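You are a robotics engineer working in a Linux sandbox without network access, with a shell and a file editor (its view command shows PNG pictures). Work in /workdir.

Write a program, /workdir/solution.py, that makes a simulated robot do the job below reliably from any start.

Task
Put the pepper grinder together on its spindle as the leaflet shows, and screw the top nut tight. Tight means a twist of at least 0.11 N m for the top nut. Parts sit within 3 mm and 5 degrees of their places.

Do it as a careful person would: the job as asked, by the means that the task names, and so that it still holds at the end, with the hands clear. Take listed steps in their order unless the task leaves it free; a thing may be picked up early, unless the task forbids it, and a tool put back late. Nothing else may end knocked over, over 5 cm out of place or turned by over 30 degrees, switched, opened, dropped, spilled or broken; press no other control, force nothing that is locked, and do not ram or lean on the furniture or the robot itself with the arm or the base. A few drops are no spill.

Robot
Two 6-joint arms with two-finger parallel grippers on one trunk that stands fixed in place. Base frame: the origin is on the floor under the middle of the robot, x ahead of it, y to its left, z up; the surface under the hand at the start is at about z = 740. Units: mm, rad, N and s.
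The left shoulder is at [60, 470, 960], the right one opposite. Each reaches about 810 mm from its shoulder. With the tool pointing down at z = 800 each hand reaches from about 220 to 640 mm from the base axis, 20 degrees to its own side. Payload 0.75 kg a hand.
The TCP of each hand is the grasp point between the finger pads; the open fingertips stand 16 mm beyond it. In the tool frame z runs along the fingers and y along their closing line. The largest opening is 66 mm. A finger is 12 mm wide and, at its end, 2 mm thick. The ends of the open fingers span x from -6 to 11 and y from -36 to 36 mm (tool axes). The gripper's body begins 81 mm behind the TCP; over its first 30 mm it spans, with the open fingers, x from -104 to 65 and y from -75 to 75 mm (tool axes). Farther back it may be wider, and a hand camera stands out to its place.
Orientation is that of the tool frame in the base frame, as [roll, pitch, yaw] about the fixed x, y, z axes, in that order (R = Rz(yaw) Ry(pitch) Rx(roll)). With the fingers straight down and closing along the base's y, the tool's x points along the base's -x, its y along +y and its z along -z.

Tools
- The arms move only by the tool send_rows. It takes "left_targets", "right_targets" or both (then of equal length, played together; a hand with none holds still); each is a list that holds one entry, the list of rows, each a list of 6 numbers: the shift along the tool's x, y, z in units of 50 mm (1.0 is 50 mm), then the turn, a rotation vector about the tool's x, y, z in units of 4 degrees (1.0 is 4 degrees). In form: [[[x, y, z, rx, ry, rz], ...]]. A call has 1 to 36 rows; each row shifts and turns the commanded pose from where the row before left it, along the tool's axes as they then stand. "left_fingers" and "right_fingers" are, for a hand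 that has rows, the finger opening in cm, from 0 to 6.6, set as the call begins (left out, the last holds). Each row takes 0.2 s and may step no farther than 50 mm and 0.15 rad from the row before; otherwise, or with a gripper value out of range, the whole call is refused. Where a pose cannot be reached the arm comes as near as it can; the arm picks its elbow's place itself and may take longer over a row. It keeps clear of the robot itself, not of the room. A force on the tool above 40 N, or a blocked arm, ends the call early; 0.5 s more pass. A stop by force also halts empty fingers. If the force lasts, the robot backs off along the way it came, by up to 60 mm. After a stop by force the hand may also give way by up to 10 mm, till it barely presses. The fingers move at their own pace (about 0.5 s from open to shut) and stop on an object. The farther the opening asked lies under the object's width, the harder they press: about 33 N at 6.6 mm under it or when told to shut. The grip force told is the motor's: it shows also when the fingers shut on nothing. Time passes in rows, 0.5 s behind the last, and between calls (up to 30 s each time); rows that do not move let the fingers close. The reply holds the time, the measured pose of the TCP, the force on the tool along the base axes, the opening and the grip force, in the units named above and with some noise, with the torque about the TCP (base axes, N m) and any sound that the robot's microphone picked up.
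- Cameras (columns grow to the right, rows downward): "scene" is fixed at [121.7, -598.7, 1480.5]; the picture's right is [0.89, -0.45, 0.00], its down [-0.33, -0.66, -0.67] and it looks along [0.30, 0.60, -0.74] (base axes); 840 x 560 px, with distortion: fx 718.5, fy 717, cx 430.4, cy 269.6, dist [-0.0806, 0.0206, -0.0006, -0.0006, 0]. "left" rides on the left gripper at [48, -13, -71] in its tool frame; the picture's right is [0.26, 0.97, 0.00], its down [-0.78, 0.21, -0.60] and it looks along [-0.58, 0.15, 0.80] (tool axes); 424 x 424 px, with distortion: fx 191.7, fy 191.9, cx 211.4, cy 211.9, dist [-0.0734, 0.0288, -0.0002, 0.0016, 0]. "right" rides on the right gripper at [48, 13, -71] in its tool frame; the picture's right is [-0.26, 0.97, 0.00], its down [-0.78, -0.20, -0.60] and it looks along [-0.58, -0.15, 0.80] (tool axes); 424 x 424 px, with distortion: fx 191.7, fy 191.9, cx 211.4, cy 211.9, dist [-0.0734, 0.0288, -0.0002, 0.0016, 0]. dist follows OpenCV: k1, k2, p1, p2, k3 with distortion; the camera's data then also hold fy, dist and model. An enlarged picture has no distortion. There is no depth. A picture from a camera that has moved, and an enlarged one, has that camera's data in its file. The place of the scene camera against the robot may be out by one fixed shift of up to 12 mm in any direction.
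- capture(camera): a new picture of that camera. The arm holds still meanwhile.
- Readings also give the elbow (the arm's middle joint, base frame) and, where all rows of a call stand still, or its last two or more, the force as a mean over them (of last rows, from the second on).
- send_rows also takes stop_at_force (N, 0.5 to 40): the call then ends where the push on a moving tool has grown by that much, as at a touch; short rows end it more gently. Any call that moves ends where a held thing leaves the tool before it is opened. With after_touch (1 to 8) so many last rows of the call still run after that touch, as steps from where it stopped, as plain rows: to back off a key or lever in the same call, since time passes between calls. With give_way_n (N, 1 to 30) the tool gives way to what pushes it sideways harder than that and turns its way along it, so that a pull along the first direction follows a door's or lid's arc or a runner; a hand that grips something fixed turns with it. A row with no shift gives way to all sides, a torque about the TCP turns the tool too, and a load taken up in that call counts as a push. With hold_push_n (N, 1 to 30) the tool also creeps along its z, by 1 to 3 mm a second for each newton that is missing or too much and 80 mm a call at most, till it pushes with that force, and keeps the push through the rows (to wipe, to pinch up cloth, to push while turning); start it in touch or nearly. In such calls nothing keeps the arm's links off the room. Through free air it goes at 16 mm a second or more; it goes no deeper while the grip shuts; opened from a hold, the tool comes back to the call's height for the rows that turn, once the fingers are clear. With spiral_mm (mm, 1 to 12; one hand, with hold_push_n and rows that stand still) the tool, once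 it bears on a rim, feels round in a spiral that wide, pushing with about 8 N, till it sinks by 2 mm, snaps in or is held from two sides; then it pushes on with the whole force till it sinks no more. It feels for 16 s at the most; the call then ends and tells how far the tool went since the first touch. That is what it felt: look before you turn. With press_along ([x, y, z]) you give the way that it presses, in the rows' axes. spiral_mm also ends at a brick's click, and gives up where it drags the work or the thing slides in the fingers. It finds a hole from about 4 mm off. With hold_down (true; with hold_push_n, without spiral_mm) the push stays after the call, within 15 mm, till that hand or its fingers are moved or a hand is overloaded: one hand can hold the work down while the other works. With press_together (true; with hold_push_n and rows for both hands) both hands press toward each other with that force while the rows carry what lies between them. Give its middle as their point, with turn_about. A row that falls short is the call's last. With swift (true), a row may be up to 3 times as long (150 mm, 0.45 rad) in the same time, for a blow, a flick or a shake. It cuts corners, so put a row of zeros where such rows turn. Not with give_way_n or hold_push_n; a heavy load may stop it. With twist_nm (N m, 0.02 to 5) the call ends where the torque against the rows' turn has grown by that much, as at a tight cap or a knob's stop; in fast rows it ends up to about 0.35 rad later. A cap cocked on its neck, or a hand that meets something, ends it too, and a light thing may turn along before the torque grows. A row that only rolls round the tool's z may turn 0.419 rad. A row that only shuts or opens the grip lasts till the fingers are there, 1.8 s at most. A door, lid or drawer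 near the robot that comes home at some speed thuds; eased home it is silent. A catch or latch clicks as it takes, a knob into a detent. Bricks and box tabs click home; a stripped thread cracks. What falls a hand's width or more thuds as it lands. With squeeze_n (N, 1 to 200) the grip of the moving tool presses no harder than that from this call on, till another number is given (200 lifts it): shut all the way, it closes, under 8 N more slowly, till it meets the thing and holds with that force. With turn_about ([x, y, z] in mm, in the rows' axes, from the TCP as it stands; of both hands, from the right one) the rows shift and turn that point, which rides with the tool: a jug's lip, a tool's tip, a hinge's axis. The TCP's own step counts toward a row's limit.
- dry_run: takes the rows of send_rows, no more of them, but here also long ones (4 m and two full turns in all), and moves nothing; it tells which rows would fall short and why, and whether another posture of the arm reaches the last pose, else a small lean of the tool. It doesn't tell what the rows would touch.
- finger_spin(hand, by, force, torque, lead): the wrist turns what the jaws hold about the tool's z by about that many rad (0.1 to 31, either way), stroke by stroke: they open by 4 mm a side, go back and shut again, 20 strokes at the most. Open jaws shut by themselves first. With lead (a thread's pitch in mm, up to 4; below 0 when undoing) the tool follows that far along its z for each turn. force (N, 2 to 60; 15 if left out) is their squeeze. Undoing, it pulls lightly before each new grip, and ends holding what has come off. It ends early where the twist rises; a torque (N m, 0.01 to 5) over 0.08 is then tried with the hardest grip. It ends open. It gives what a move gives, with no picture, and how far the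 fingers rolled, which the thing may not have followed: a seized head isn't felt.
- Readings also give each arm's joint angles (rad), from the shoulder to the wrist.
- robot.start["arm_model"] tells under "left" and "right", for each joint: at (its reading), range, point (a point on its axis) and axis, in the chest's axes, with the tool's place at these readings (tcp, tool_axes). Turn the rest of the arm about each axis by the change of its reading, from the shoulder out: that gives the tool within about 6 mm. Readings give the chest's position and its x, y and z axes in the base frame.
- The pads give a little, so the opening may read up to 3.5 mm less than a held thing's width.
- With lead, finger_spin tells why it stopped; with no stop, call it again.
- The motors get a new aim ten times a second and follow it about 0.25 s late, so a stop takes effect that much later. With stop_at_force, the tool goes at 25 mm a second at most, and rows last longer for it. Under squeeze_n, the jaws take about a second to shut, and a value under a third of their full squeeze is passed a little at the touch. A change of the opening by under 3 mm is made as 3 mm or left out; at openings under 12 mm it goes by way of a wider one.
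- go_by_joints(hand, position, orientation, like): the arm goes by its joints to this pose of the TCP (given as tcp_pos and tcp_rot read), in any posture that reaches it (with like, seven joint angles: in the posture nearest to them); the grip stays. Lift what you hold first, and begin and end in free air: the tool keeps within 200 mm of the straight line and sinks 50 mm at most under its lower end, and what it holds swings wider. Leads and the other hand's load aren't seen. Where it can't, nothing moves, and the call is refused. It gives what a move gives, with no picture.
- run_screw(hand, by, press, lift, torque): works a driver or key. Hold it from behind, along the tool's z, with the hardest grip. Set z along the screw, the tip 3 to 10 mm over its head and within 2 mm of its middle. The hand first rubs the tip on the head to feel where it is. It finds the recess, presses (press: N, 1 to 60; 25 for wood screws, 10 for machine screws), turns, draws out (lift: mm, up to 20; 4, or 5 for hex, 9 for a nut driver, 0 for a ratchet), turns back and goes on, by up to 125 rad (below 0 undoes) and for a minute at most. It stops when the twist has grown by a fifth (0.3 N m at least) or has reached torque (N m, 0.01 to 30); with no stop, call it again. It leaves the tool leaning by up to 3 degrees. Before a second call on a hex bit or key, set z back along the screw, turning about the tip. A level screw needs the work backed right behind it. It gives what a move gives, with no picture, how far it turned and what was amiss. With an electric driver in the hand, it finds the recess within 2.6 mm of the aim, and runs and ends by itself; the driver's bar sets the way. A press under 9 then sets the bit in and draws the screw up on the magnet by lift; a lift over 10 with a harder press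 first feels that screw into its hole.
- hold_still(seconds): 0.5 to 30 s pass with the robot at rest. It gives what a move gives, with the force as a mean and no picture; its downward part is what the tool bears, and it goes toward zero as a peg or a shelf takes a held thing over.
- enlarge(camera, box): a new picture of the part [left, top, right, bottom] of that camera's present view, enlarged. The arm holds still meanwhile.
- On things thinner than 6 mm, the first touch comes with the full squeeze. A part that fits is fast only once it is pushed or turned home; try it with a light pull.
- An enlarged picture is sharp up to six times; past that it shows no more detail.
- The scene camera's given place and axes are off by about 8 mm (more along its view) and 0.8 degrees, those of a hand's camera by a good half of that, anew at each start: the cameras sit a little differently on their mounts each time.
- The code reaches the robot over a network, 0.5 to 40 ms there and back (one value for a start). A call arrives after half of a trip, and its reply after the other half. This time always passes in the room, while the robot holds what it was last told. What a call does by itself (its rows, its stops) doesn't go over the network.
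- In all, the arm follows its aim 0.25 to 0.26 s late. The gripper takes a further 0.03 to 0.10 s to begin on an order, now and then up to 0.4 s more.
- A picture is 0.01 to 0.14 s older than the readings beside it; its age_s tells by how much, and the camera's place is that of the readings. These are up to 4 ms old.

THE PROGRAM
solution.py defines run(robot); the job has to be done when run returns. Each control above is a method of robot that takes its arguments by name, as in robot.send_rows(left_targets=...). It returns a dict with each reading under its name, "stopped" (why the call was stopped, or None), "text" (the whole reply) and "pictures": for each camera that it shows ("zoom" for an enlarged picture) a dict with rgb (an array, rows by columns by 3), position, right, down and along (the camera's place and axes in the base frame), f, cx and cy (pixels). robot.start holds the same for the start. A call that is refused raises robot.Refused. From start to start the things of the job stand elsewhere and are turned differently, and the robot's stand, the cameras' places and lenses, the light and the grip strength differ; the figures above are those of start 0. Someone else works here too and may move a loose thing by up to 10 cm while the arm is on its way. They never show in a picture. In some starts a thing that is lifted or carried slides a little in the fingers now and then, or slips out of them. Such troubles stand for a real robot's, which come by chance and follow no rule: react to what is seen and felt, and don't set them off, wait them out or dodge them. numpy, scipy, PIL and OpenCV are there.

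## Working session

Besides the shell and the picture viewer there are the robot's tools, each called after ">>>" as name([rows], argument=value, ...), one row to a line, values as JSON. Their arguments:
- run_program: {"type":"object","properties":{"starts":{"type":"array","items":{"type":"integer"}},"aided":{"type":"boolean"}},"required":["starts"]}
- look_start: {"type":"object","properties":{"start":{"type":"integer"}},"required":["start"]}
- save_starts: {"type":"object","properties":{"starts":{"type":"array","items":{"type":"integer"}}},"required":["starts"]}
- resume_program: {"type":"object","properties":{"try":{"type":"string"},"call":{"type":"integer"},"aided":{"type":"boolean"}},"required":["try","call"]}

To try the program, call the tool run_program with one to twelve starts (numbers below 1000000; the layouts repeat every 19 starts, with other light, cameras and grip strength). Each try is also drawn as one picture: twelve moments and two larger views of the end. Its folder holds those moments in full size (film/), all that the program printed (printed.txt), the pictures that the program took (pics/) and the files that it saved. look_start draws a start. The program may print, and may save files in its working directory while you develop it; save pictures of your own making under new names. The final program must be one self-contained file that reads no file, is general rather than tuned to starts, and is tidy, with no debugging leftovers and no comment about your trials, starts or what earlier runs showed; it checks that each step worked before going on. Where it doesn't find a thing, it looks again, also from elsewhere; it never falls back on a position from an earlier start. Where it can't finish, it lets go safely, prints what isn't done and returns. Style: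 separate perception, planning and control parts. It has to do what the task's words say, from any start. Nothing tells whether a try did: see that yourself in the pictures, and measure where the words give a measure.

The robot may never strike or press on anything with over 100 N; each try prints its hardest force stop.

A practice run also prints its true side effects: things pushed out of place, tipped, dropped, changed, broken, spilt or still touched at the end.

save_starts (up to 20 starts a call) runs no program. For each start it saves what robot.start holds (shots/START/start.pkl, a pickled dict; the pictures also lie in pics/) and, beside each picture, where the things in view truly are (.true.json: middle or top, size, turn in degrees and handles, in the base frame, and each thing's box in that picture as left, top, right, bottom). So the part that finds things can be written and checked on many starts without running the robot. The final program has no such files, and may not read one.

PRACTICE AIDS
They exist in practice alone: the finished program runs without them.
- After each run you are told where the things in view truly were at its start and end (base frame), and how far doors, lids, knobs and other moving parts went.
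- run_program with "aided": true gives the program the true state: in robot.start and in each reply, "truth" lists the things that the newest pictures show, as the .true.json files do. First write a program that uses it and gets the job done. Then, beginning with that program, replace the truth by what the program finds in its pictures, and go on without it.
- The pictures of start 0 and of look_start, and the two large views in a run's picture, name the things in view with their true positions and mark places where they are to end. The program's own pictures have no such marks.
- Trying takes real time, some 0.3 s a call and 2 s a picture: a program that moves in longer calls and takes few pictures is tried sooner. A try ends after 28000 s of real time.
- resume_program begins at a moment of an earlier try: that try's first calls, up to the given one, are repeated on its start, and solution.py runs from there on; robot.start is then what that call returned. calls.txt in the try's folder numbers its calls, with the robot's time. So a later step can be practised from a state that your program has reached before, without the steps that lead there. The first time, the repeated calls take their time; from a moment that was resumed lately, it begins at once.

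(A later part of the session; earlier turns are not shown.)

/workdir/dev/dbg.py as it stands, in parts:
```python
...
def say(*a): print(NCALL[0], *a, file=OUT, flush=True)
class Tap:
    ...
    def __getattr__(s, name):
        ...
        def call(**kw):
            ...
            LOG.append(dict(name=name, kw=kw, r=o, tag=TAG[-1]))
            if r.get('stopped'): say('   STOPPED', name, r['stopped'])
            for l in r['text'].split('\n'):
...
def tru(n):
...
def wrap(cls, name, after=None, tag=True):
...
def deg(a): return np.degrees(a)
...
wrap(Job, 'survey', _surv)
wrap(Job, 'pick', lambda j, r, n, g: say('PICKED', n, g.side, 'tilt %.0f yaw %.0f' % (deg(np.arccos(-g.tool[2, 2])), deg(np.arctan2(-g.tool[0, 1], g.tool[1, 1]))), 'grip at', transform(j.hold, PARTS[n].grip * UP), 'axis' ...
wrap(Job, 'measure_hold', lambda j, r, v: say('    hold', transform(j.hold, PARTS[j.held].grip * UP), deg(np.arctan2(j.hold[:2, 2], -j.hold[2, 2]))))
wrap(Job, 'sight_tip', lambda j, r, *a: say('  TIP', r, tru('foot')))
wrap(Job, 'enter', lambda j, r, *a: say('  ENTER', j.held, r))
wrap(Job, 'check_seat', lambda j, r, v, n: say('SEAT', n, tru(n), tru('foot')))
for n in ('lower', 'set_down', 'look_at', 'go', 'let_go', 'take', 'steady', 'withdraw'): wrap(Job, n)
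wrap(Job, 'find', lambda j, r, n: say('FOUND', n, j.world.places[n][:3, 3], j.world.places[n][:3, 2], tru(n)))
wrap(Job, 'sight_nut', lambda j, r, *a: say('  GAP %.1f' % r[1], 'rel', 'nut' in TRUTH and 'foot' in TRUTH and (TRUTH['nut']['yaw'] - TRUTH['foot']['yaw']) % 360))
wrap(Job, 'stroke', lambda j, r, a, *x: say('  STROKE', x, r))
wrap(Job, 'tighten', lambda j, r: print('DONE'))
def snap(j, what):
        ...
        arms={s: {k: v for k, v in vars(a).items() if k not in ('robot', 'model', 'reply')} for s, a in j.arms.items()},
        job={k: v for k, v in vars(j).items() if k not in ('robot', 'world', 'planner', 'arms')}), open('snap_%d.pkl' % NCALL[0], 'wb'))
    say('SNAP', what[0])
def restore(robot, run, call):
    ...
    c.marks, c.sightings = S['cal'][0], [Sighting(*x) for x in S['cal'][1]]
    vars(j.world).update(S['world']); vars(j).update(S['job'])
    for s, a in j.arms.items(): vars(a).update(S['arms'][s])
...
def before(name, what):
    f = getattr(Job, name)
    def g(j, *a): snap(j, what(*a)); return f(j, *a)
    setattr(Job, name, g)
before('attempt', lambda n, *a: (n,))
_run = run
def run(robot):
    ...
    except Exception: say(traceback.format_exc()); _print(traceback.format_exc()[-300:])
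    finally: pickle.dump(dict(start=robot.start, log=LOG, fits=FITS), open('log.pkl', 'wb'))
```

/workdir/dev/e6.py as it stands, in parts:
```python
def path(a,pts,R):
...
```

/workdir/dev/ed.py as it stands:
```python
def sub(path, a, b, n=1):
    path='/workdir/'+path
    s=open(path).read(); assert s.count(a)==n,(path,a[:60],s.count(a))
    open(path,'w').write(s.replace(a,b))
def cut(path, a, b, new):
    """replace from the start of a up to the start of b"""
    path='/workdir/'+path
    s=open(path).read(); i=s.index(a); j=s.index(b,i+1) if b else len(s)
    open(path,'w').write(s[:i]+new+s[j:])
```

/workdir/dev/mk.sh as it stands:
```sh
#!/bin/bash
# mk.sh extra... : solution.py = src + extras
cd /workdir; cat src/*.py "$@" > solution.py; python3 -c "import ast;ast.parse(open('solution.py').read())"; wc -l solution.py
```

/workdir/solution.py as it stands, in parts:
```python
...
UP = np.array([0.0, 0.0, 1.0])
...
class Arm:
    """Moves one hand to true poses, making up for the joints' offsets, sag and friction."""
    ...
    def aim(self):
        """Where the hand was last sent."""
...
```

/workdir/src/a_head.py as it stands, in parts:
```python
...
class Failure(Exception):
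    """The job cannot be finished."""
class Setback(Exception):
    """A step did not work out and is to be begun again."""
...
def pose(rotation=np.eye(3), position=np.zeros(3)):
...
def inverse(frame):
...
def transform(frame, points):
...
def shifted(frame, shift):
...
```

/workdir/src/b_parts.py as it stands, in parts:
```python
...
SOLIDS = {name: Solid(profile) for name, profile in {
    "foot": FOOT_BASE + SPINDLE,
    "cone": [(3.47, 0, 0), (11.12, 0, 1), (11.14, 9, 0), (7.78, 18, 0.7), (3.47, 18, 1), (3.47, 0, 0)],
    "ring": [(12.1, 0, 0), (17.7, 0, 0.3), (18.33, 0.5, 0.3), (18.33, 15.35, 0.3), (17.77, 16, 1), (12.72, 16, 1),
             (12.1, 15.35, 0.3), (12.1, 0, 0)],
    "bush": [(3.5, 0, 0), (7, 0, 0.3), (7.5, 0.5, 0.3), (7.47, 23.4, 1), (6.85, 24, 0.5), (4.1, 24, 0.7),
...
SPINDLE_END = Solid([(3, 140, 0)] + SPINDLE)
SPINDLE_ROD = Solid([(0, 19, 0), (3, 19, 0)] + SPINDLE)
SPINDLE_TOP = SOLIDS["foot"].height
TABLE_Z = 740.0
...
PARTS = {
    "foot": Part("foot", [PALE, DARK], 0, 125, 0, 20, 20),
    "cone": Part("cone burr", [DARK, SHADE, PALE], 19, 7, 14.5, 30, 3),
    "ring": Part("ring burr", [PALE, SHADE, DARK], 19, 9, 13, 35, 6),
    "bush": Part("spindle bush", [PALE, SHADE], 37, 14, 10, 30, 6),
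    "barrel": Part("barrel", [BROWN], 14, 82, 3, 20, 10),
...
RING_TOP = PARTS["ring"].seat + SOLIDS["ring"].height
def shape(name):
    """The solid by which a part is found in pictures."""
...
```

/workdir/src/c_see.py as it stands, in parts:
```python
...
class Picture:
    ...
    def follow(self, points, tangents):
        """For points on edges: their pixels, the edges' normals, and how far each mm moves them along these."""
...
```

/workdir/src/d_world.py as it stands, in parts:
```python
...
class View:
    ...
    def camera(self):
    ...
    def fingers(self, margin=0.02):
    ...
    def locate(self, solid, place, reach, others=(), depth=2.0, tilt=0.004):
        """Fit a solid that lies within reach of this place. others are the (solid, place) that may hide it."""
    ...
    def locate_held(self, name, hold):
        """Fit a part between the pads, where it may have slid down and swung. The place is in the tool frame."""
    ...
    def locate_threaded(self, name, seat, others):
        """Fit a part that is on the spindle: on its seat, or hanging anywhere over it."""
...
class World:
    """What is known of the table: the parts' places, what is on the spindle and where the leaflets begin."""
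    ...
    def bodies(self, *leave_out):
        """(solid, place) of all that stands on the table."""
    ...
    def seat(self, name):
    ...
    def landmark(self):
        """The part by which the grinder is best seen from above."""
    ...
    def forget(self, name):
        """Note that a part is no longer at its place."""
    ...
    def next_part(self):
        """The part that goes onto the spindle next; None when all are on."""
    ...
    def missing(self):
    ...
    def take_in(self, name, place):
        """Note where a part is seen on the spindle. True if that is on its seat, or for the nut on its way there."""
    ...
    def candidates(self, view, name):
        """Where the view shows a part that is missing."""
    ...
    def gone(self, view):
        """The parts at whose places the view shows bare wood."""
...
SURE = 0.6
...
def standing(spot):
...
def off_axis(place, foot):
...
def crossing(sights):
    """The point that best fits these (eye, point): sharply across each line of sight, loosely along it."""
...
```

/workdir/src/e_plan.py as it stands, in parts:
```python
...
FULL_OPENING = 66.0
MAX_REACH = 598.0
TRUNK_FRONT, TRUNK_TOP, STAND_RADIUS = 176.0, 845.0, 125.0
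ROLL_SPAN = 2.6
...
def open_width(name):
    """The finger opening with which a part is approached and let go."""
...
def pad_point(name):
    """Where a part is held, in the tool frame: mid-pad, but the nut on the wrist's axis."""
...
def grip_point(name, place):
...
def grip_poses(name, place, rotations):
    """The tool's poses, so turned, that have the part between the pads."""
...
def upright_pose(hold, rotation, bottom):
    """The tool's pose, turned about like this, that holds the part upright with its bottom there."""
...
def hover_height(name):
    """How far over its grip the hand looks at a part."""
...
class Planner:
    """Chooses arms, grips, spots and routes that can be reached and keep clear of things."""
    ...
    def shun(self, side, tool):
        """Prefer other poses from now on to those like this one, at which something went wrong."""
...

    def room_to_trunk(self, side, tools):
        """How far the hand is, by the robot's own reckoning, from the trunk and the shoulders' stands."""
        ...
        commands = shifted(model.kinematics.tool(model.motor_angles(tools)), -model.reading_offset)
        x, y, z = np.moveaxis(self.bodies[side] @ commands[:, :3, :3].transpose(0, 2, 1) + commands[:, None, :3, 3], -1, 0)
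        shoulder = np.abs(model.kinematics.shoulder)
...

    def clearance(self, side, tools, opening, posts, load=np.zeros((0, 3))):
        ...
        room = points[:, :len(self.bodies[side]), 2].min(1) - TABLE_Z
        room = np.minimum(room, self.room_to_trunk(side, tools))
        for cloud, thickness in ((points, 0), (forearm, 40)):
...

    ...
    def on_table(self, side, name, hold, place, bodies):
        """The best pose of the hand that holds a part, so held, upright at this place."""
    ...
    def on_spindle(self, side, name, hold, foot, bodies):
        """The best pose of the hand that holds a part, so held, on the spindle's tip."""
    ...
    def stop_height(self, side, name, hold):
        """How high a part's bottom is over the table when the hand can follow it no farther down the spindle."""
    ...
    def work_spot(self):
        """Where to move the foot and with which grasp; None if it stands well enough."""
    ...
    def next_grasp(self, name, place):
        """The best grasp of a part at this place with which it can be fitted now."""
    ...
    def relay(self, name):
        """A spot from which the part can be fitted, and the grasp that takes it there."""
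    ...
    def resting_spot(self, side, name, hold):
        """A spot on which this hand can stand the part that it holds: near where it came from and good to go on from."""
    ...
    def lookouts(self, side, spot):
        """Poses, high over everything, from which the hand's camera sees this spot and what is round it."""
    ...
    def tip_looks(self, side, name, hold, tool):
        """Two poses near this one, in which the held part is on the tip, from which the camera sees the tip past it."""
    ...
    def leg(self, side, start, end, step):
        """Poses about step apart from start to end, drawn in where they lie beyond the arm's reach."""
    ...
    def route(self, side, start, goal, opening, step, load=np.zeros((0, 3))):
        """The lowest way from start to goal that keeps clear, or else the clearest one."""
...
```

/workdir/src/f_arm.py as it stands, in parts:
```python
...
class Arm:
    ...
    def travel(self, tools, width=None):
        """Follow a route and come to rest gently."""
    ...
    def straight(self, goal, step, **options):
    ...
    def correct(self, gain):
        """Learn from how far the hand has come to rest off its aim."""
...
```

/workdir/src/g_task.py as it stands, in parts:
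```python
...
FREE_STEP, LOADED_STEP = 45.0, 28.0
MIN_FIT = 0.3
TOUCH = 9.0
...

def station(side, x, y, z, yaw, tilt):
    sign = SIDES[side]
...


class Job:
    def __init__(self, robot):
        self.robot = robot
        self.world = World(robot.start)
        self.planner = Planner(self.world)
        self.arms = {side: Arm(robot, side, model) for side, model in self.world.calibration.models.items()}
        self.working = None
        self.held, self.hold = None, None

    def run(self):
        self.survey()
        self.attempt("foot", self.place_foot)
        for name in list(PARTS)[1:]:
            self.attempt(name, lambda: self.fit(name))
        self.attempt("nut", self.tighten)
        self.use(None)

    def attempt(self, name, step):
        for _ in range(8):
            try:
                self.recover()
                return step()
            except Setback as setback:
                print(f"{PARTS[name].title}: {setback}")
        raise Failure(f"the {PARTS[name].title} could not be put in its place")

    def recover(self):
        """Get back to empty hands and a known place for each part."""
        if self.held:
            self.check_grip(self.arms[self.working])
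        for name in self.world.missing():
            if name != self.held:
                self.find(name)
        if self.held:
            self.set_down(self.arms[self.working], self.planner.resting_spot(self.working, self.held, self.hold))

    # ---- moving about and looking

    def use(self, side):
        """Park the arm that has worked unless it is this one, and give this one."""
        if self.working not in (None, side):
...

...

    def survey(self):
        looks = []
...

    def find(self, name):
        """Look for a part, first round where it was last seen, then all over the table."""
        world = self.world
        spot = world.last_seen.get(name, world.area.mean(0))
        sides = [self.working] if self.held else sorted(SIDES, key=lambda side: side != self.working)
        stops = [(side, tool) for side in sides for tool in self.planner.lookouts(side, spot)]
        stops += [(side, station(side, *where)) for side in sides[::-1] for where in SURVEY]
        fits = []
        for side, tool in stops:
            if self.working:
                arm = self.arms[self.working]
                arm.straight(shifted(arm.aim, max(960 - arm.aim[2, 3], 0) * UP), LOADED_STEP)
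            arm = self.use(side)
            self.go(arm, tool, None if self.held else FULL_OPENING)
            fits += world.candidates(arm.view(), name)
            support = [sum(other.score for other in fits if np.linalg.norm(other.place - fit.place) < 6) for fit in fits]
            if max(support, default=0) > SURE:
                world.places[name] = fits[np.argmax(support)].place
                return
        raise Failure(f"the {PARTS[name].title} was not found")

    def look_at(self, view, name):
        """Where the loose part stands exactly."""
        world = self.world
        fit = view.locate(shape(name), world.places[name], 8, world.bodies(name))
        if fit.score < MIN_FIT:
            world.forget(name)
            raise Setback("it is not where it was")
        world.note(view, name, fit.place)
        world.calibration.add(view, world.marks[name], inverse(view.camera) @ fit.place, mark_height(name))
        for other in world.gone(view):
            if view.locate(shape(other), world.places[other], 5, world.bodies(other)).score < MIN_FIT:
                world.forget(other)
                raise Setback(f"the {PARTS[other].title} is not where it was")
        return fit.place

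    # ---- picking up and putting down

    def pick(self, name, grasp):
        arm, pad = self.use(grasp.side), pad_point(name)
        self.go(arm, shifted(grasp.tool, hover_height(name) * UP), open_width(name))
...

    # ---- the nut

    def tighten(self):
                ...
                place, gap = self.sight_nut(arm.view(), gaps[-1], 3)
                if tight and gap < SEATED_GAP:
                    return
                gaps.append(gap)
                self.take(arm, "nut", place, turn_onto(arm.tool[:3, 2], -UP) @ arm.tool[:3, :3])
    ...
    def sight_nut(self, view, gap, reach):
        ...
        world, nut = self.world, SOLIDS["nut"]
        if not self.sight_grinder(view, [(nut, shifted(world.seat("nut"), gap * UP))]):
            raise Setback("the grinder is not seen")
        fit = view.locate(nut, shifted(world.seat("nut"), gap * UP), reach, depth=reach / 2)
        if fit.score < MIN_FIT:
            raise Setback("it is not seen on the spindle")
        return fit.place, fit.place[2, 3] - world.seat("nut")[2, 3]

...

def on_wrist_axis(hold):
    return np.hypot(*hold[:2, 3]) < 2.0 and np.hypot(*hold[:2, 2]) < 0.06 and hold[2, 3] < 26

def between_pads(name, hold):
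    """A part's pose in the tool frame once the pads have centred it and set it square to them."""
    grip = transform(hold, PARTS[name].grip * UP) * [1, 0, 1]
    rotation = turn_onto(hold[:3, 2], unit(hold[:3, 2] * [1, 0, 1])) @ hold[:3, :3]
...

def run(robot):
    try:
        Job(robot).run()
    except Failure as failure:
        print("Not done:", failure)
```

```bash
cd /workdir; python3 - <<'E'
import sys; sys.path.insert(0,'dev')
from ed import *
sub('src/e_plan.py','176.0, 845.0, 125.0','176.0, 845.0, 110.0')
sub('src/e_plan.py','def room_to_trunk(self, side, tools):','def room_to_trunk(self, side, tools, points):')
sub('src/e_plan.py','np.moveaxis(self.bodies[side] @ commands','np.moveaxis(points @ commands')
sub('src/e_plan.py','self.room_to_trunk(side, tools))','self.room_to_trunk(side, tools, own[::3]))')
cut('src/g_task.py','MIN_FIT = 0.3','def station(','''SEARCH_HEIGHT = 960.0
MIN_FIT = 0.3
MAX_SETBACKS = 25
ENTRY_OFFSETS = [(0, 0, 0), (0, 0, 0), (0.7, 0, 0), (-0.7, 0, 0), (0, 0.7, 0), (0, -0.7, 0)]
START_PUSH = 5.0
TIGHT_TWIST = 0.2
LOOSE_GAP, ENGAGED_GAP, SEATED_GAP = 6.0, 4.8, 1.5


''')
cut('src/g_task.py','class Job:','    def survey(self):','''class Job:
    def __init__(self, robot):
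        self.robot = robot
        self.world = World(robot.start)
        self.planner = Planner(self.world)
        self.arms = {side: Arm(robot, side, model) for side, model in self.world.calibration.models.items()}
        self.working = None
        self.foot_placed = self.tight = False

    def run(self):
        self.survey()
        setbacks = 0
        while not self.tight:
            try:
                self.recover()
                self.next_step()
            except Setback as setback:
                print(f"Setback: {setback}")
                setbacks += 1
                if setbacks > MAX_SETBACKS:
                    raise Failure("too much went wrong") from setback
                if self.working:
                    self.planner.shun(self.working.side, self.working.aim)

    def next_step(self):
        if not self.foot_placed:
            self.place_foot()
        elif self.world.next_part():
            self.fit(self.world.next_part())
        else:
            self.tighten()

    def recover(self):
        """Get back to empty hands and a known place for each part."""
        carriers = [arm for arm in self.arms.values() if arm.part]
        for arm in carriers:
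            self.check_grip(arm)
        for name in self.world.missing():
            if all(name != arm.part for arm in carriers):
                self.find(name)
        for arm in carriers:
            self.put_back(arm)

    def finish(self):
        """Leave the hands empty and clear of the work."""
        for arm in self.arms.values():
            if arm.part:
                try:
                    self.put_back(arm)
                except (Setback, Failure, self.robot.Refused):
                    arm.fingers(FULL_OPENING)
                    arm.part = None
        self.rise()
        with contextlib.suppress(Setback, Failure):
            self.use(None)

    def undone(self):
        steps = [f"fit the {PARTS[name].title}" for name in list(PARTS)[1:] if name not in self.world.stack]
        return steps + ["tighten the top nut"] * (not self.tight)

    # ---- moving about and looking

    def use(self, side):
        """Park the arm that has worked unless it is this one, and give this one."""
        if self.working and self.working.side != side:
            self.go(self.working, station(self.working.side, *PARKING))
        self.working = self.arms.get(side)
        return self.working

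    def go(self, arm, goal, width=None):
        opening, step = max(arm.opening, width or 0), LOADED_STEP if arm.part else FREE_STEP
        if not arm.travel(self.planner.route(arm.side, arm.aim, goal, opening, step, arm.load), width):
            raise Setback(f"the {arm.side} hand was stopped on its way")

    def rise(self):
        """Take the working hand and its load above all that may stand on the table."""
        arm = self.working
        if arm:
            lowest = transform(arm.aim, np.vstack([arm.load, np.zeros(3)]))[:, 2].min()
            arm.travel(self.planner.leg(arm.side, arm.aim, shifted(arm.aim, max(SEARCH_HEIGHT - lowest, 0) * UP), 20))

''')
cut('src/g_task.py','    def find(self, name):','    # ---- the nut','''    def find(self, name):
        """Look for a part, first round where it was last seen, then all over the table."""
        world = self.world
        spot = world.last_seen.get(name, world.area.mean(0))
        sides = [side for side, arm in sorted(self.arms.items(), key=lambda item: item[1] is not self.working)
                 if not arm.part]
        stops = [(side, tool) for side in sides for tool in self.planner.lookouts(side, spot)]
        stops += [(side, station(side, *where)) for side in sides[::-1] for where in SURVEY]
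        fits = []
        for side, tool in stops:
            self.rise()
            arm = self.use(side)
            self.go(arm, tool, FULL_OPENING)
            view = arm.view()
            fits += world.candidates(view, name)
            support = [sum(other.score for other in fits if off_axis(other.place, fit.place) < 6) for fit in fits]
            if max(support, default=0) > SURE:
                world.places[name] = fits[np.argmax(support)].place
                self.foot_placed &= name != "foot"
                return
            if name == world.next_part() and "foot" in world.places:
                fit = view.locate_threaded(name, world.seat(name), world.bodies("foot"))
                if fit.score > 0.5:
                    world.take_in(name, fit.place)
                    return
        raise Failure(f"the {PARTS[name].title} was not found")

    def look_at(self, view, name):
        """Where the loose part stands exactly."""
        world = self.world
        fit = view.locate(shape(name), world.places[name], 8, world.bodies(name))
        if fit.score < MIN_FIT:
            world.forget(name)
            raise Setback(f"the {PARTS[name].title} is not where it was")
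        world.places[name] = fit.place
        for other in world.gone(view):
            if view.locate(shape(other), world.places[other], 5, world.bodies(other)).score < MIN_FIT:
                world.forget(other)
                raise Setback(f"the {PARTS[other].title} is not where it was")
        return fit.place

    # ---- picking up and putting down

    def pick(self, name, grasp):
        world, arm = self.world, self.use(grasp.side)
        self.go(arm, shifted(grasp.tool, hover_height(name) * UP), open_width(name))
        arm.correct(1.0)
        place = self.look_at(arm.view(), name)
        self.take(arm, name, place, grasp.tool[:3, :3])
        world.forget(name)
        threaded = "foot" in world.places and off_axis(place, world.places["foot"]) < 15
        arm.straight(shifted(arm.aim, (40 + threaded * (TABLE_Z + SPINDLE_TOP - place[2, 3])) * UP), 8)
        self.measure_hold(arm, arm.view())
        if not well_held(name, arm.hold):
            raise Setback(f"the {PARTS[name].title} does not sit well in the fingers")
        return arm

    def take(self, arm, name, place, rotation):
        """Come down on a part that has just been seen at this place, and grip it."""
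        goal = grip_poses(name, place, rotation)
        arm.straight(shifted(goal, 8 * UP), 12)
        arm.correct(1.0)
        if arm.settle(goal, pad_point(name), 14, 0.7 if name == "nut" else 1.0):
            arm.fingers(0)
            if grips(arm.opening, name):
                arm.part, arm.hold = name, between_pads(name, inverse(arm.tool) @ place)
                return
            arm.fingers(open_width(name))
        arm.straight(shifted(goal, hover_height(name) * UP), 20)
        raise Setback(f"the fingers did not get hold of the {PARTS[name].title}")

    def check_grip(self, arm):
        if not grips(arm.opening, arm.part):
            name, arm.part = arm.part, None
            self.world.last_seen[name] = arm.tool[:2, 3]
            raise Setback(f"the {PARTS[name].title} slipped out of the fingers")

    def measure_hold(self, arm, view):
        """Find how the part sits in the fingers."""
        self.check_grip(arm)
        fit = view.locate_held(arm.part, arm.hold)
        if fit.score < MIN_FIT:
            raise Setback(f"the {PARTS[arm.part].title} is not seen in the fingers")
        arm.hold = fit.place

    def place_foot(self):
        """Stand the foot where both hands can work on it."""
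        move = "barrel" not in self.world.stack and self.planner.work_spot()
        if move:
            self.carry("foot", *move)
        self.foot_placed = True

    def carry(self, name, spot, grasp):
        self.set_down(self.pick(name, grasp), spot)

    def put_back(self, arm):
        self.set_down(self.use(arm.side), self.planner.resting_spot(arm.side, arm.part, arm.hold))

    def set_down(self, arm, spot):
        name = arm.part
        grasp = self.planner.on_table(arm.side, name, arm.hold, spot, self.world.bodies())
        if np.isinf(grasp.cost):
            raise Setback(f"the {PARTS[name].title} cannot be put there with this grip")
        self.go(arm, shifted(grasp.tool, 40 * UP))
        arm.correct(1.0)
        self.measure_hold(arm, arm.view())
        goal = upright_pose(arm.hold, grasp.tool[:3, :3], spot[:3, 3])
        arm.straight(shifted(goal, 10 * UP), 10)
        arm.correct(1.0)
        arm.settle(shifted(goal, 3 * UP), arm.hold[:3, 3], 12, 2.0)
        arm.straight(shifted(goal, -2 * UP), 2)
        self.world.places[name] = standing(arm.bottom)
        self.let_go(arm, hover_height(name) + 10)
        self.look_at(arm.view(), name)

    def let_go(self, arm, rise):
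        arm.fingers(open_width(arm.part))
        arm.part = None
        arm.straight(shifted(arm.aim, rise * UP), 15)

    # ---- threading parts onto the spindle

    def fit(self, name):
        """Fetch a part, thread it onto the spindle and see that it has gone down to its seat."""
        world = self.world
        arm = self.fetch(name)
        grasp = self.planner.on_spindle(arm.side, name, arm.hold, world.places["foot"],
                                        world.bodies("foot", *world.stack))
        if np.isinf(grasp.cost):
            raise Setback(f"the {PARTS[name].title} cannot be threaded with this grip")
        rotation = grasp.tool[:3, :3]
        self.thread(arm, rotation)
        if name == "nut":
            self.stroke(arm, LOOSE_GAP, True)
        else:
            if name == "barrel":
                self.pass_ring(arm, rotation)
            self.lower(arm, rotation, self.planner.stop_height(arm.side, name, arm.hold))
        world.last_seen[name] = world.places["foot"][:2, 3]
        self.let_go(arm, TABLE_Z + SPINDLE_TOP + 50 - arm.aim[2, 3])
        fit = arm.view().locate_threaded(name, world.seat(name), world.bodies("foot"))
        if fit.score < MIN_FIT:
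            raise Setback(f"the {PARTS[name].title} is not seen on the spindle")
        if not world.take_in(name, fit.place):
            raise Setback(f"the {PARTS[name].title} hangs over its seat")

    def fetch(self, name):
        """Pick a part up with a grip that suits the spindle, if need be by way of a better spot."""
        world, planner = self.world, self.planner
        if np.isinf(planner.next_grasp(name, world.places[name]).cost):
            self.carry(name, *planner.relay(name))
        grasp = planner.next_grasp(name, world.places[name])
        if np.isinf(grasp.cost):
            raise Setback(f"the {PARTS[name].title} cannot be fitted from where it stands")
        return self.pick(name, grasp)

    def thread(self, arm, rotation):
        for offset in ENTRY_OFFSETS:
            if self.enter(arm, rotation, self.sight_tip(arm, rotation) + rotation @ offset * [1, 1, 0]):
                return
        raise Setback(f"the {PARTS[arm.part].title} did not go onto the spindle")

    def sight_grinder(self, view, load=()):
        """Bring the grinder's place up to date. False if it is not seen."""
        world, mark = self.world, self.world.landmark()
        others = [*load, *world.bodies(mark, "foot"), (SPINDLE_ROD, world.places["foot"])]
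        fit = view.locate(shape(mark), world.seat(mark), 10, others)
        if fit.score > MIN_FIT:
            world.places["foot"] = pose(position=fit.place[:3, 3] - PARTS[mark].seat * UP)
        return fit.score > MIN_FIT

    def sight_tip(self, arm, rotation):
        """Where the spindle's tip is, from a look at it from either side."""
        world, name = self.world, arm.part
        on_tip = upright_pose(arm.hold, rotation, world.places["foot"][:3, 3] + SPINDLE_TOP * UP)
        sights = []
        for tool in self.planner.tip_looks(arm.side, name, arm.hold, on_tip):
            self.go(arm, tool)
            view = arm.view()
            self.measure_hold(arm, view)
            if name == "nut" and not on_wrist_axis(arm.hold, 1.5):
                raise Setback("the top nut sits askew in the fingers")
            load = [(SOLIDS[name], view.tool @ arm.hold)]
            seen = self.sight_grinder(view, load)
            end = view.locate(SPINDLE_END, world.places["foot"], 4, load + world.bodies("foot"), depth=1.0)
            if end.score < MIN_FIT:
                if not seen:
                    world.forget("foot")
                raise Setback("the spindle's tip is not seen")
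            sights.append((view.camera[:3, 3], transform(end.place, SPINDLE_TOP * UP)))
        tip = crossing(sights)
        world.places["foot"] = standing(tip)
        return tip

    def enter(self, arm, rotation, tip):
        """Set the held part over the tip and push it on a little way. False if it does not go on."""
        def over_tip(height):
            return upright_pose(arm.hold, rotation, tip + height * UP)

        arm.follow([over_tip(height) for height in (25, 25, 25, 18, 12, 10)])
        arm.correct(1.0)
        for _ in range(3):
            bottom = arm.hold[:3, 3]
            if not arm.settle(over_tip(2), bottom, 16, 0.5 if SOLIDS[arm.part].r[0] < 5 else 2):
                return False
            self.measure_hold(arm, arm.view())
            if np.linalg.norm(arm.hold[:2, 3] - bottom[:2]) < 0.6:
                break
        for depth in np.arange(1, 22, 2.0):
            arm.straight(over_tip(-depth), 2)
            if tip[2] - arm.bottom[2] > 6 or arm.push > TOUCH:
                break
        self.check_grip(arm)
        if tip[2] - arm.bottom[2] > (2.5 if arm.part == "nut" else 6):
            return True
        arm.straight(over_tip(25), 10)
        return False

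    def lower(self, arm, rotation, height):
        """Follow the spindle down till the part's bottom is at this height over the table. False if it meets something."""
        low = self.world.places["foot"][:3, 3] + height * UP
        for _ in range(30):
            if arm.bottom[2] < low[2] + 1.5 or arm.push > TOUCH:
                break
            arm.correct(0.6)
            left = transform(arm.aim, arm.hold[:3, 3])[2] - low[2]
            arm.straight(upright_pose(arm.hold, rotation, low + max(left - 15, 0) * UP), 5)
        return arm.bottom[2] < low[2] + 3

    def pass_ring(self, arm, rotation):
        """Steer the barrel, which has little room there, over the ring burr."""
        world = self.world
        self.lower(arm, rotation, RING_TOP + 12)
        for offset in ENTRY_OFFSETS[1:]:
            view = arm.view()
            self.measure_hold(arm, view)
            self.sight_grinder(view, [(SOLIDS["barrel"], view.tool @ arm.hold)])
            world.places["foot"] = standing(world.places["foot"][:3, 3] + 2 * rotation @ offset)
            over_ring = upright_pose(arm.hold, rotation, world.places["foot"][:3, 3] + (RING_TOP + 3) * UP)
            arm.settle(over_ring, arm.hold[:3, 3], 16, 0.6)
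            if self.lower(arm, rotation, RING_TOP - 8):
                return
            arm.straight(shifted(over_ring, 22 * UP), 8)

''')
sub('src/g_task.py','''                if tight and gap < SEATED_GAP:
                    return
''','''                self.tight = tight and gap < SEATED_GAP
                if self.tight:
                    return
''')
sub('src/g_task.py','''        if not self.sight_grinder(view, [(nut, shifted(world.seat("nut"), gap * UP))]):
            raise Setback("the grinder is not seen")''','''        if not self.sight_grinder(view, [(nut, shifted(world.seat("nut"), gap * UP))]):
            world.forget("foot")
            raise Setback("the grinder is not where it was")''')
sub('src/g_task.py','''            raise Setback("it is not seen on the spindle")
        return fit.place, fit''','''            world.stack.remove("nut")
            raise Setback("the top nut is not seen on the spindle")
        return fit.place, fit''')
cut('src/g_task.py','def on_wrist_axis(','def between_pads(','''def on_wrist_axis(hold, leeway=1.0):
    return np.hypot(*hold[:2, 3]) < 1.6 * leeway and np.hypot(*hold[:2, 2]) < 0.05 * leeway


def well_held(name, hold):
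    slid = grip_point(name, hold)[2] - PARTS[name].pad
    return slid < PARTS[name].play and (name != "nut" or on_wrist_axis(hold))


''')
sub('src/g_task.py','grip = transform(hold, PARTS[name].grip * UP) * [1, 0, 1]','grip = grip_point(name, hold) * [1, 0, 1]')
cut('src/g_task.py','def run(robot):',None,'''def run(robot):
    job = Job(robot)
    try:
        job.run()
    except (Failure, robot.Refused) as failure:
        print(f"Stopped: {failure}")
    job.finish()
    print("Not done: " + ", ".join(job.undone()) if job.undone() else "The grinder is together and its top nut is tight.")
''')
# dbg
sub('dev/dbg.py',"transform(j.hold, PARTS[n].grip * UP), 'axis', j.hold[:3, 2]","transform(r.hold, PARTS[n].grip * UP), 'axis', r.hold[:3, 2]")
sub('dev/dbg.py',"lambda j, r, v: say('    hold', transform(j.hold, PARTS[j.held].grip * UP), deg(np.arctan2(j.hold[:2, 2], -j.hold[2, 2])))","lambda j, r, a, v: say('    hold', transform(a.hold, PARTS[a.part].grip * UP), deg(np.arctan2(a.hold[:2, 2], -a.hold[2, 2])))")
sub('dev/dbg.py',"lambda j, r, *a: say('  ENTER', j.held, r)","lambda j, r, a, *x: say('  ENTER', a.part, r)")
sub('dev/dbg.py',"wrap(Job, 'check_seat', lambda j, r, v, n: say('SEAT', n, tru(n), tru('foot')))","wrap(View, 'locate_threaded', lambda v, r, n, seat, o: say('SEAT', n, '%.2f' % r.score, r.place[:3, 3] - seat[:3, 3], tru(n), tru('foot')))\nwrap(Job, 'lower', lambda j, r, a, ro, h: say('  LOWER', a.part, r, '%.1f' % (a.bottom[2] - TABLE_Z - h)))")
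sub('dev/dbg.py',"for n in ('lower', 'set_down'","for n in ('pass_ring', 'set_down'")
sub('dev/dbg.py',"say('FOUND', n, j.world.places[n][:3, 3], j.world.places[n][:3, 2], tru(n))","say('FOUND', n, j.world.places.get(n, np.eye(4))[:3, 2:].T.ravel(), tru(n))")
sub('dev/dbg.py',"wrap(Job, 'tighten', lambda j, r: print('DONE'))","wrap(Job, 'tighten')")
sub('dev/dbg.py',"job={k: v for k, v in vars(j).items() if k not in ('robot', 'world', 'planner', 'arms')})","job={k: v for k, v in vars(j).items() if k not in ('robot', 'world', 'planner', 'arms', 'working')}, working=j.working and j.working.side)")
sub('dev/dbg.py',"vars(j).update(S['job'])","vars(j).update(S['job']); j.working = j.arms.get(S['working'])")
sub('dev/dbg.py',"snap(j, what(*a))","snap(j, what(j))")
sub('dev/dbg.py',"before('attempt', lambda n, *a: (n,))","before('recover', lambda j: (j.world.next_part() if j.foot_placed else 'foot',))")
sub('dev/dbg.py',"    finally: pickle.dump","    finally: import resource; say('CPU', time.process_time(), 'MB', resource.getrusage(resource.RUSAGE_SELF).ru_maxrss // 1024); pickle.dump")
sub('dev/dbg.py',"            if r.get('stopped')","            for k in r:\n                if 'out of reach' in k: say('   SHORT', r[k])\n            if r.get('stopped')")
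E
dev/mk.sh dev/dbg.py; grep -n "self.held\|self.hold\b" src/g_task.py; python3 dev/t_plan.py 0 9 12 14
```

```text
1945 solution.py
0: wall 578 foot [ 365. -232.] ->[ 356. -125.] r0/40(0.0) T[r0/-162(0.0) l75/-95(0.3)] co:l30/-100(2.0) ri:l30/10(2.1) bu:l35/20(1.6) ba:r20/50(0.0) gu:r20/80(0.0) he:r20/120(0.0) co:l35/-60(1.1) RELAY [462. -17.] l30/-40(0.1) nu:r0/50(0.0) 5s
9: wall 628 foot [ 511. -172.] ->[ 394. -102.] r20/30(0.0) T[r0/-163(0.0) l75/-90(0.3)] co:r30/60(0.3) ri:l35/-90(0.6) bu:r30/30(0.1) ba:r35/50(0.6) gu:r20/-30(0.0) he:l35/10(0.6) co:r20/-20(0.0) nu:r0/10(0.8) 3s
12: wall 478 foot [310. 104.] ->[ 298. -102.] r30/70(0.0) T[r0/-154(0.0) l75/-105(0.1)] co:r30/120(0.1) ri:l35/-110(0.1) bu:l30/-100(0.6) ba:l30/-100(0.5) gu:r20/-40(0.0) he:r20/80(0.0) co:r20/100(0.0) nu:r0/-100(0.8) 5s
14: wall 528 foot [463. 100.] ->[362.  25.] l35/-10(0.0) T[l0/93(0.3) r75/100(0.0)] co:l30/-70(0.2) ri:r35/110(0.3) bu:l30/-120(0.1) ba:l20/-70(0.0) gu:r20/70(0.0) he:l20/-110(0.0) co:r20/-20(0.0) nu:l0/10(0.2) 5s
```

```bash
cd /workdir && ls && wc -l src/*.py solution.py && cat dev/mk.sh && ls runs | tail -30
```

```text
dev
pics
runs
shots
solution.py
src
src_bak_025
start0
view
    89 src/a_head.py
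    50 src/a_kin.py
   134 src/b_parts.py
   228 src/c_see.py
   350 src/d_world.py
   380 src/e_plan.py
   147 src/f_arm.py
   472 src/g_task.py
  1945 solution.py
  3795 total
#!/bin/bash
# mk.sh extra... : solution.py = src + extras
cd /workdir; cat src/*.py "$@" > solution.py; python3 -c "import ast;ast.parse(open('solution.py').read())"; wc -l solution.py
019_start3
019_start4
020_start0
020_start1
020_start11
020_start3
020_start4
021_start0
021_start1
021_start11
021_start3
022_start1
023_start3
024_start0
024_start1
024_start11
024_start4
025_start10
025_start12
025_start13
025_start14
025_start15
025_start2
025_start3
025_start5
025_start6
025_start7
025_start8
025_start9
026_start14
```

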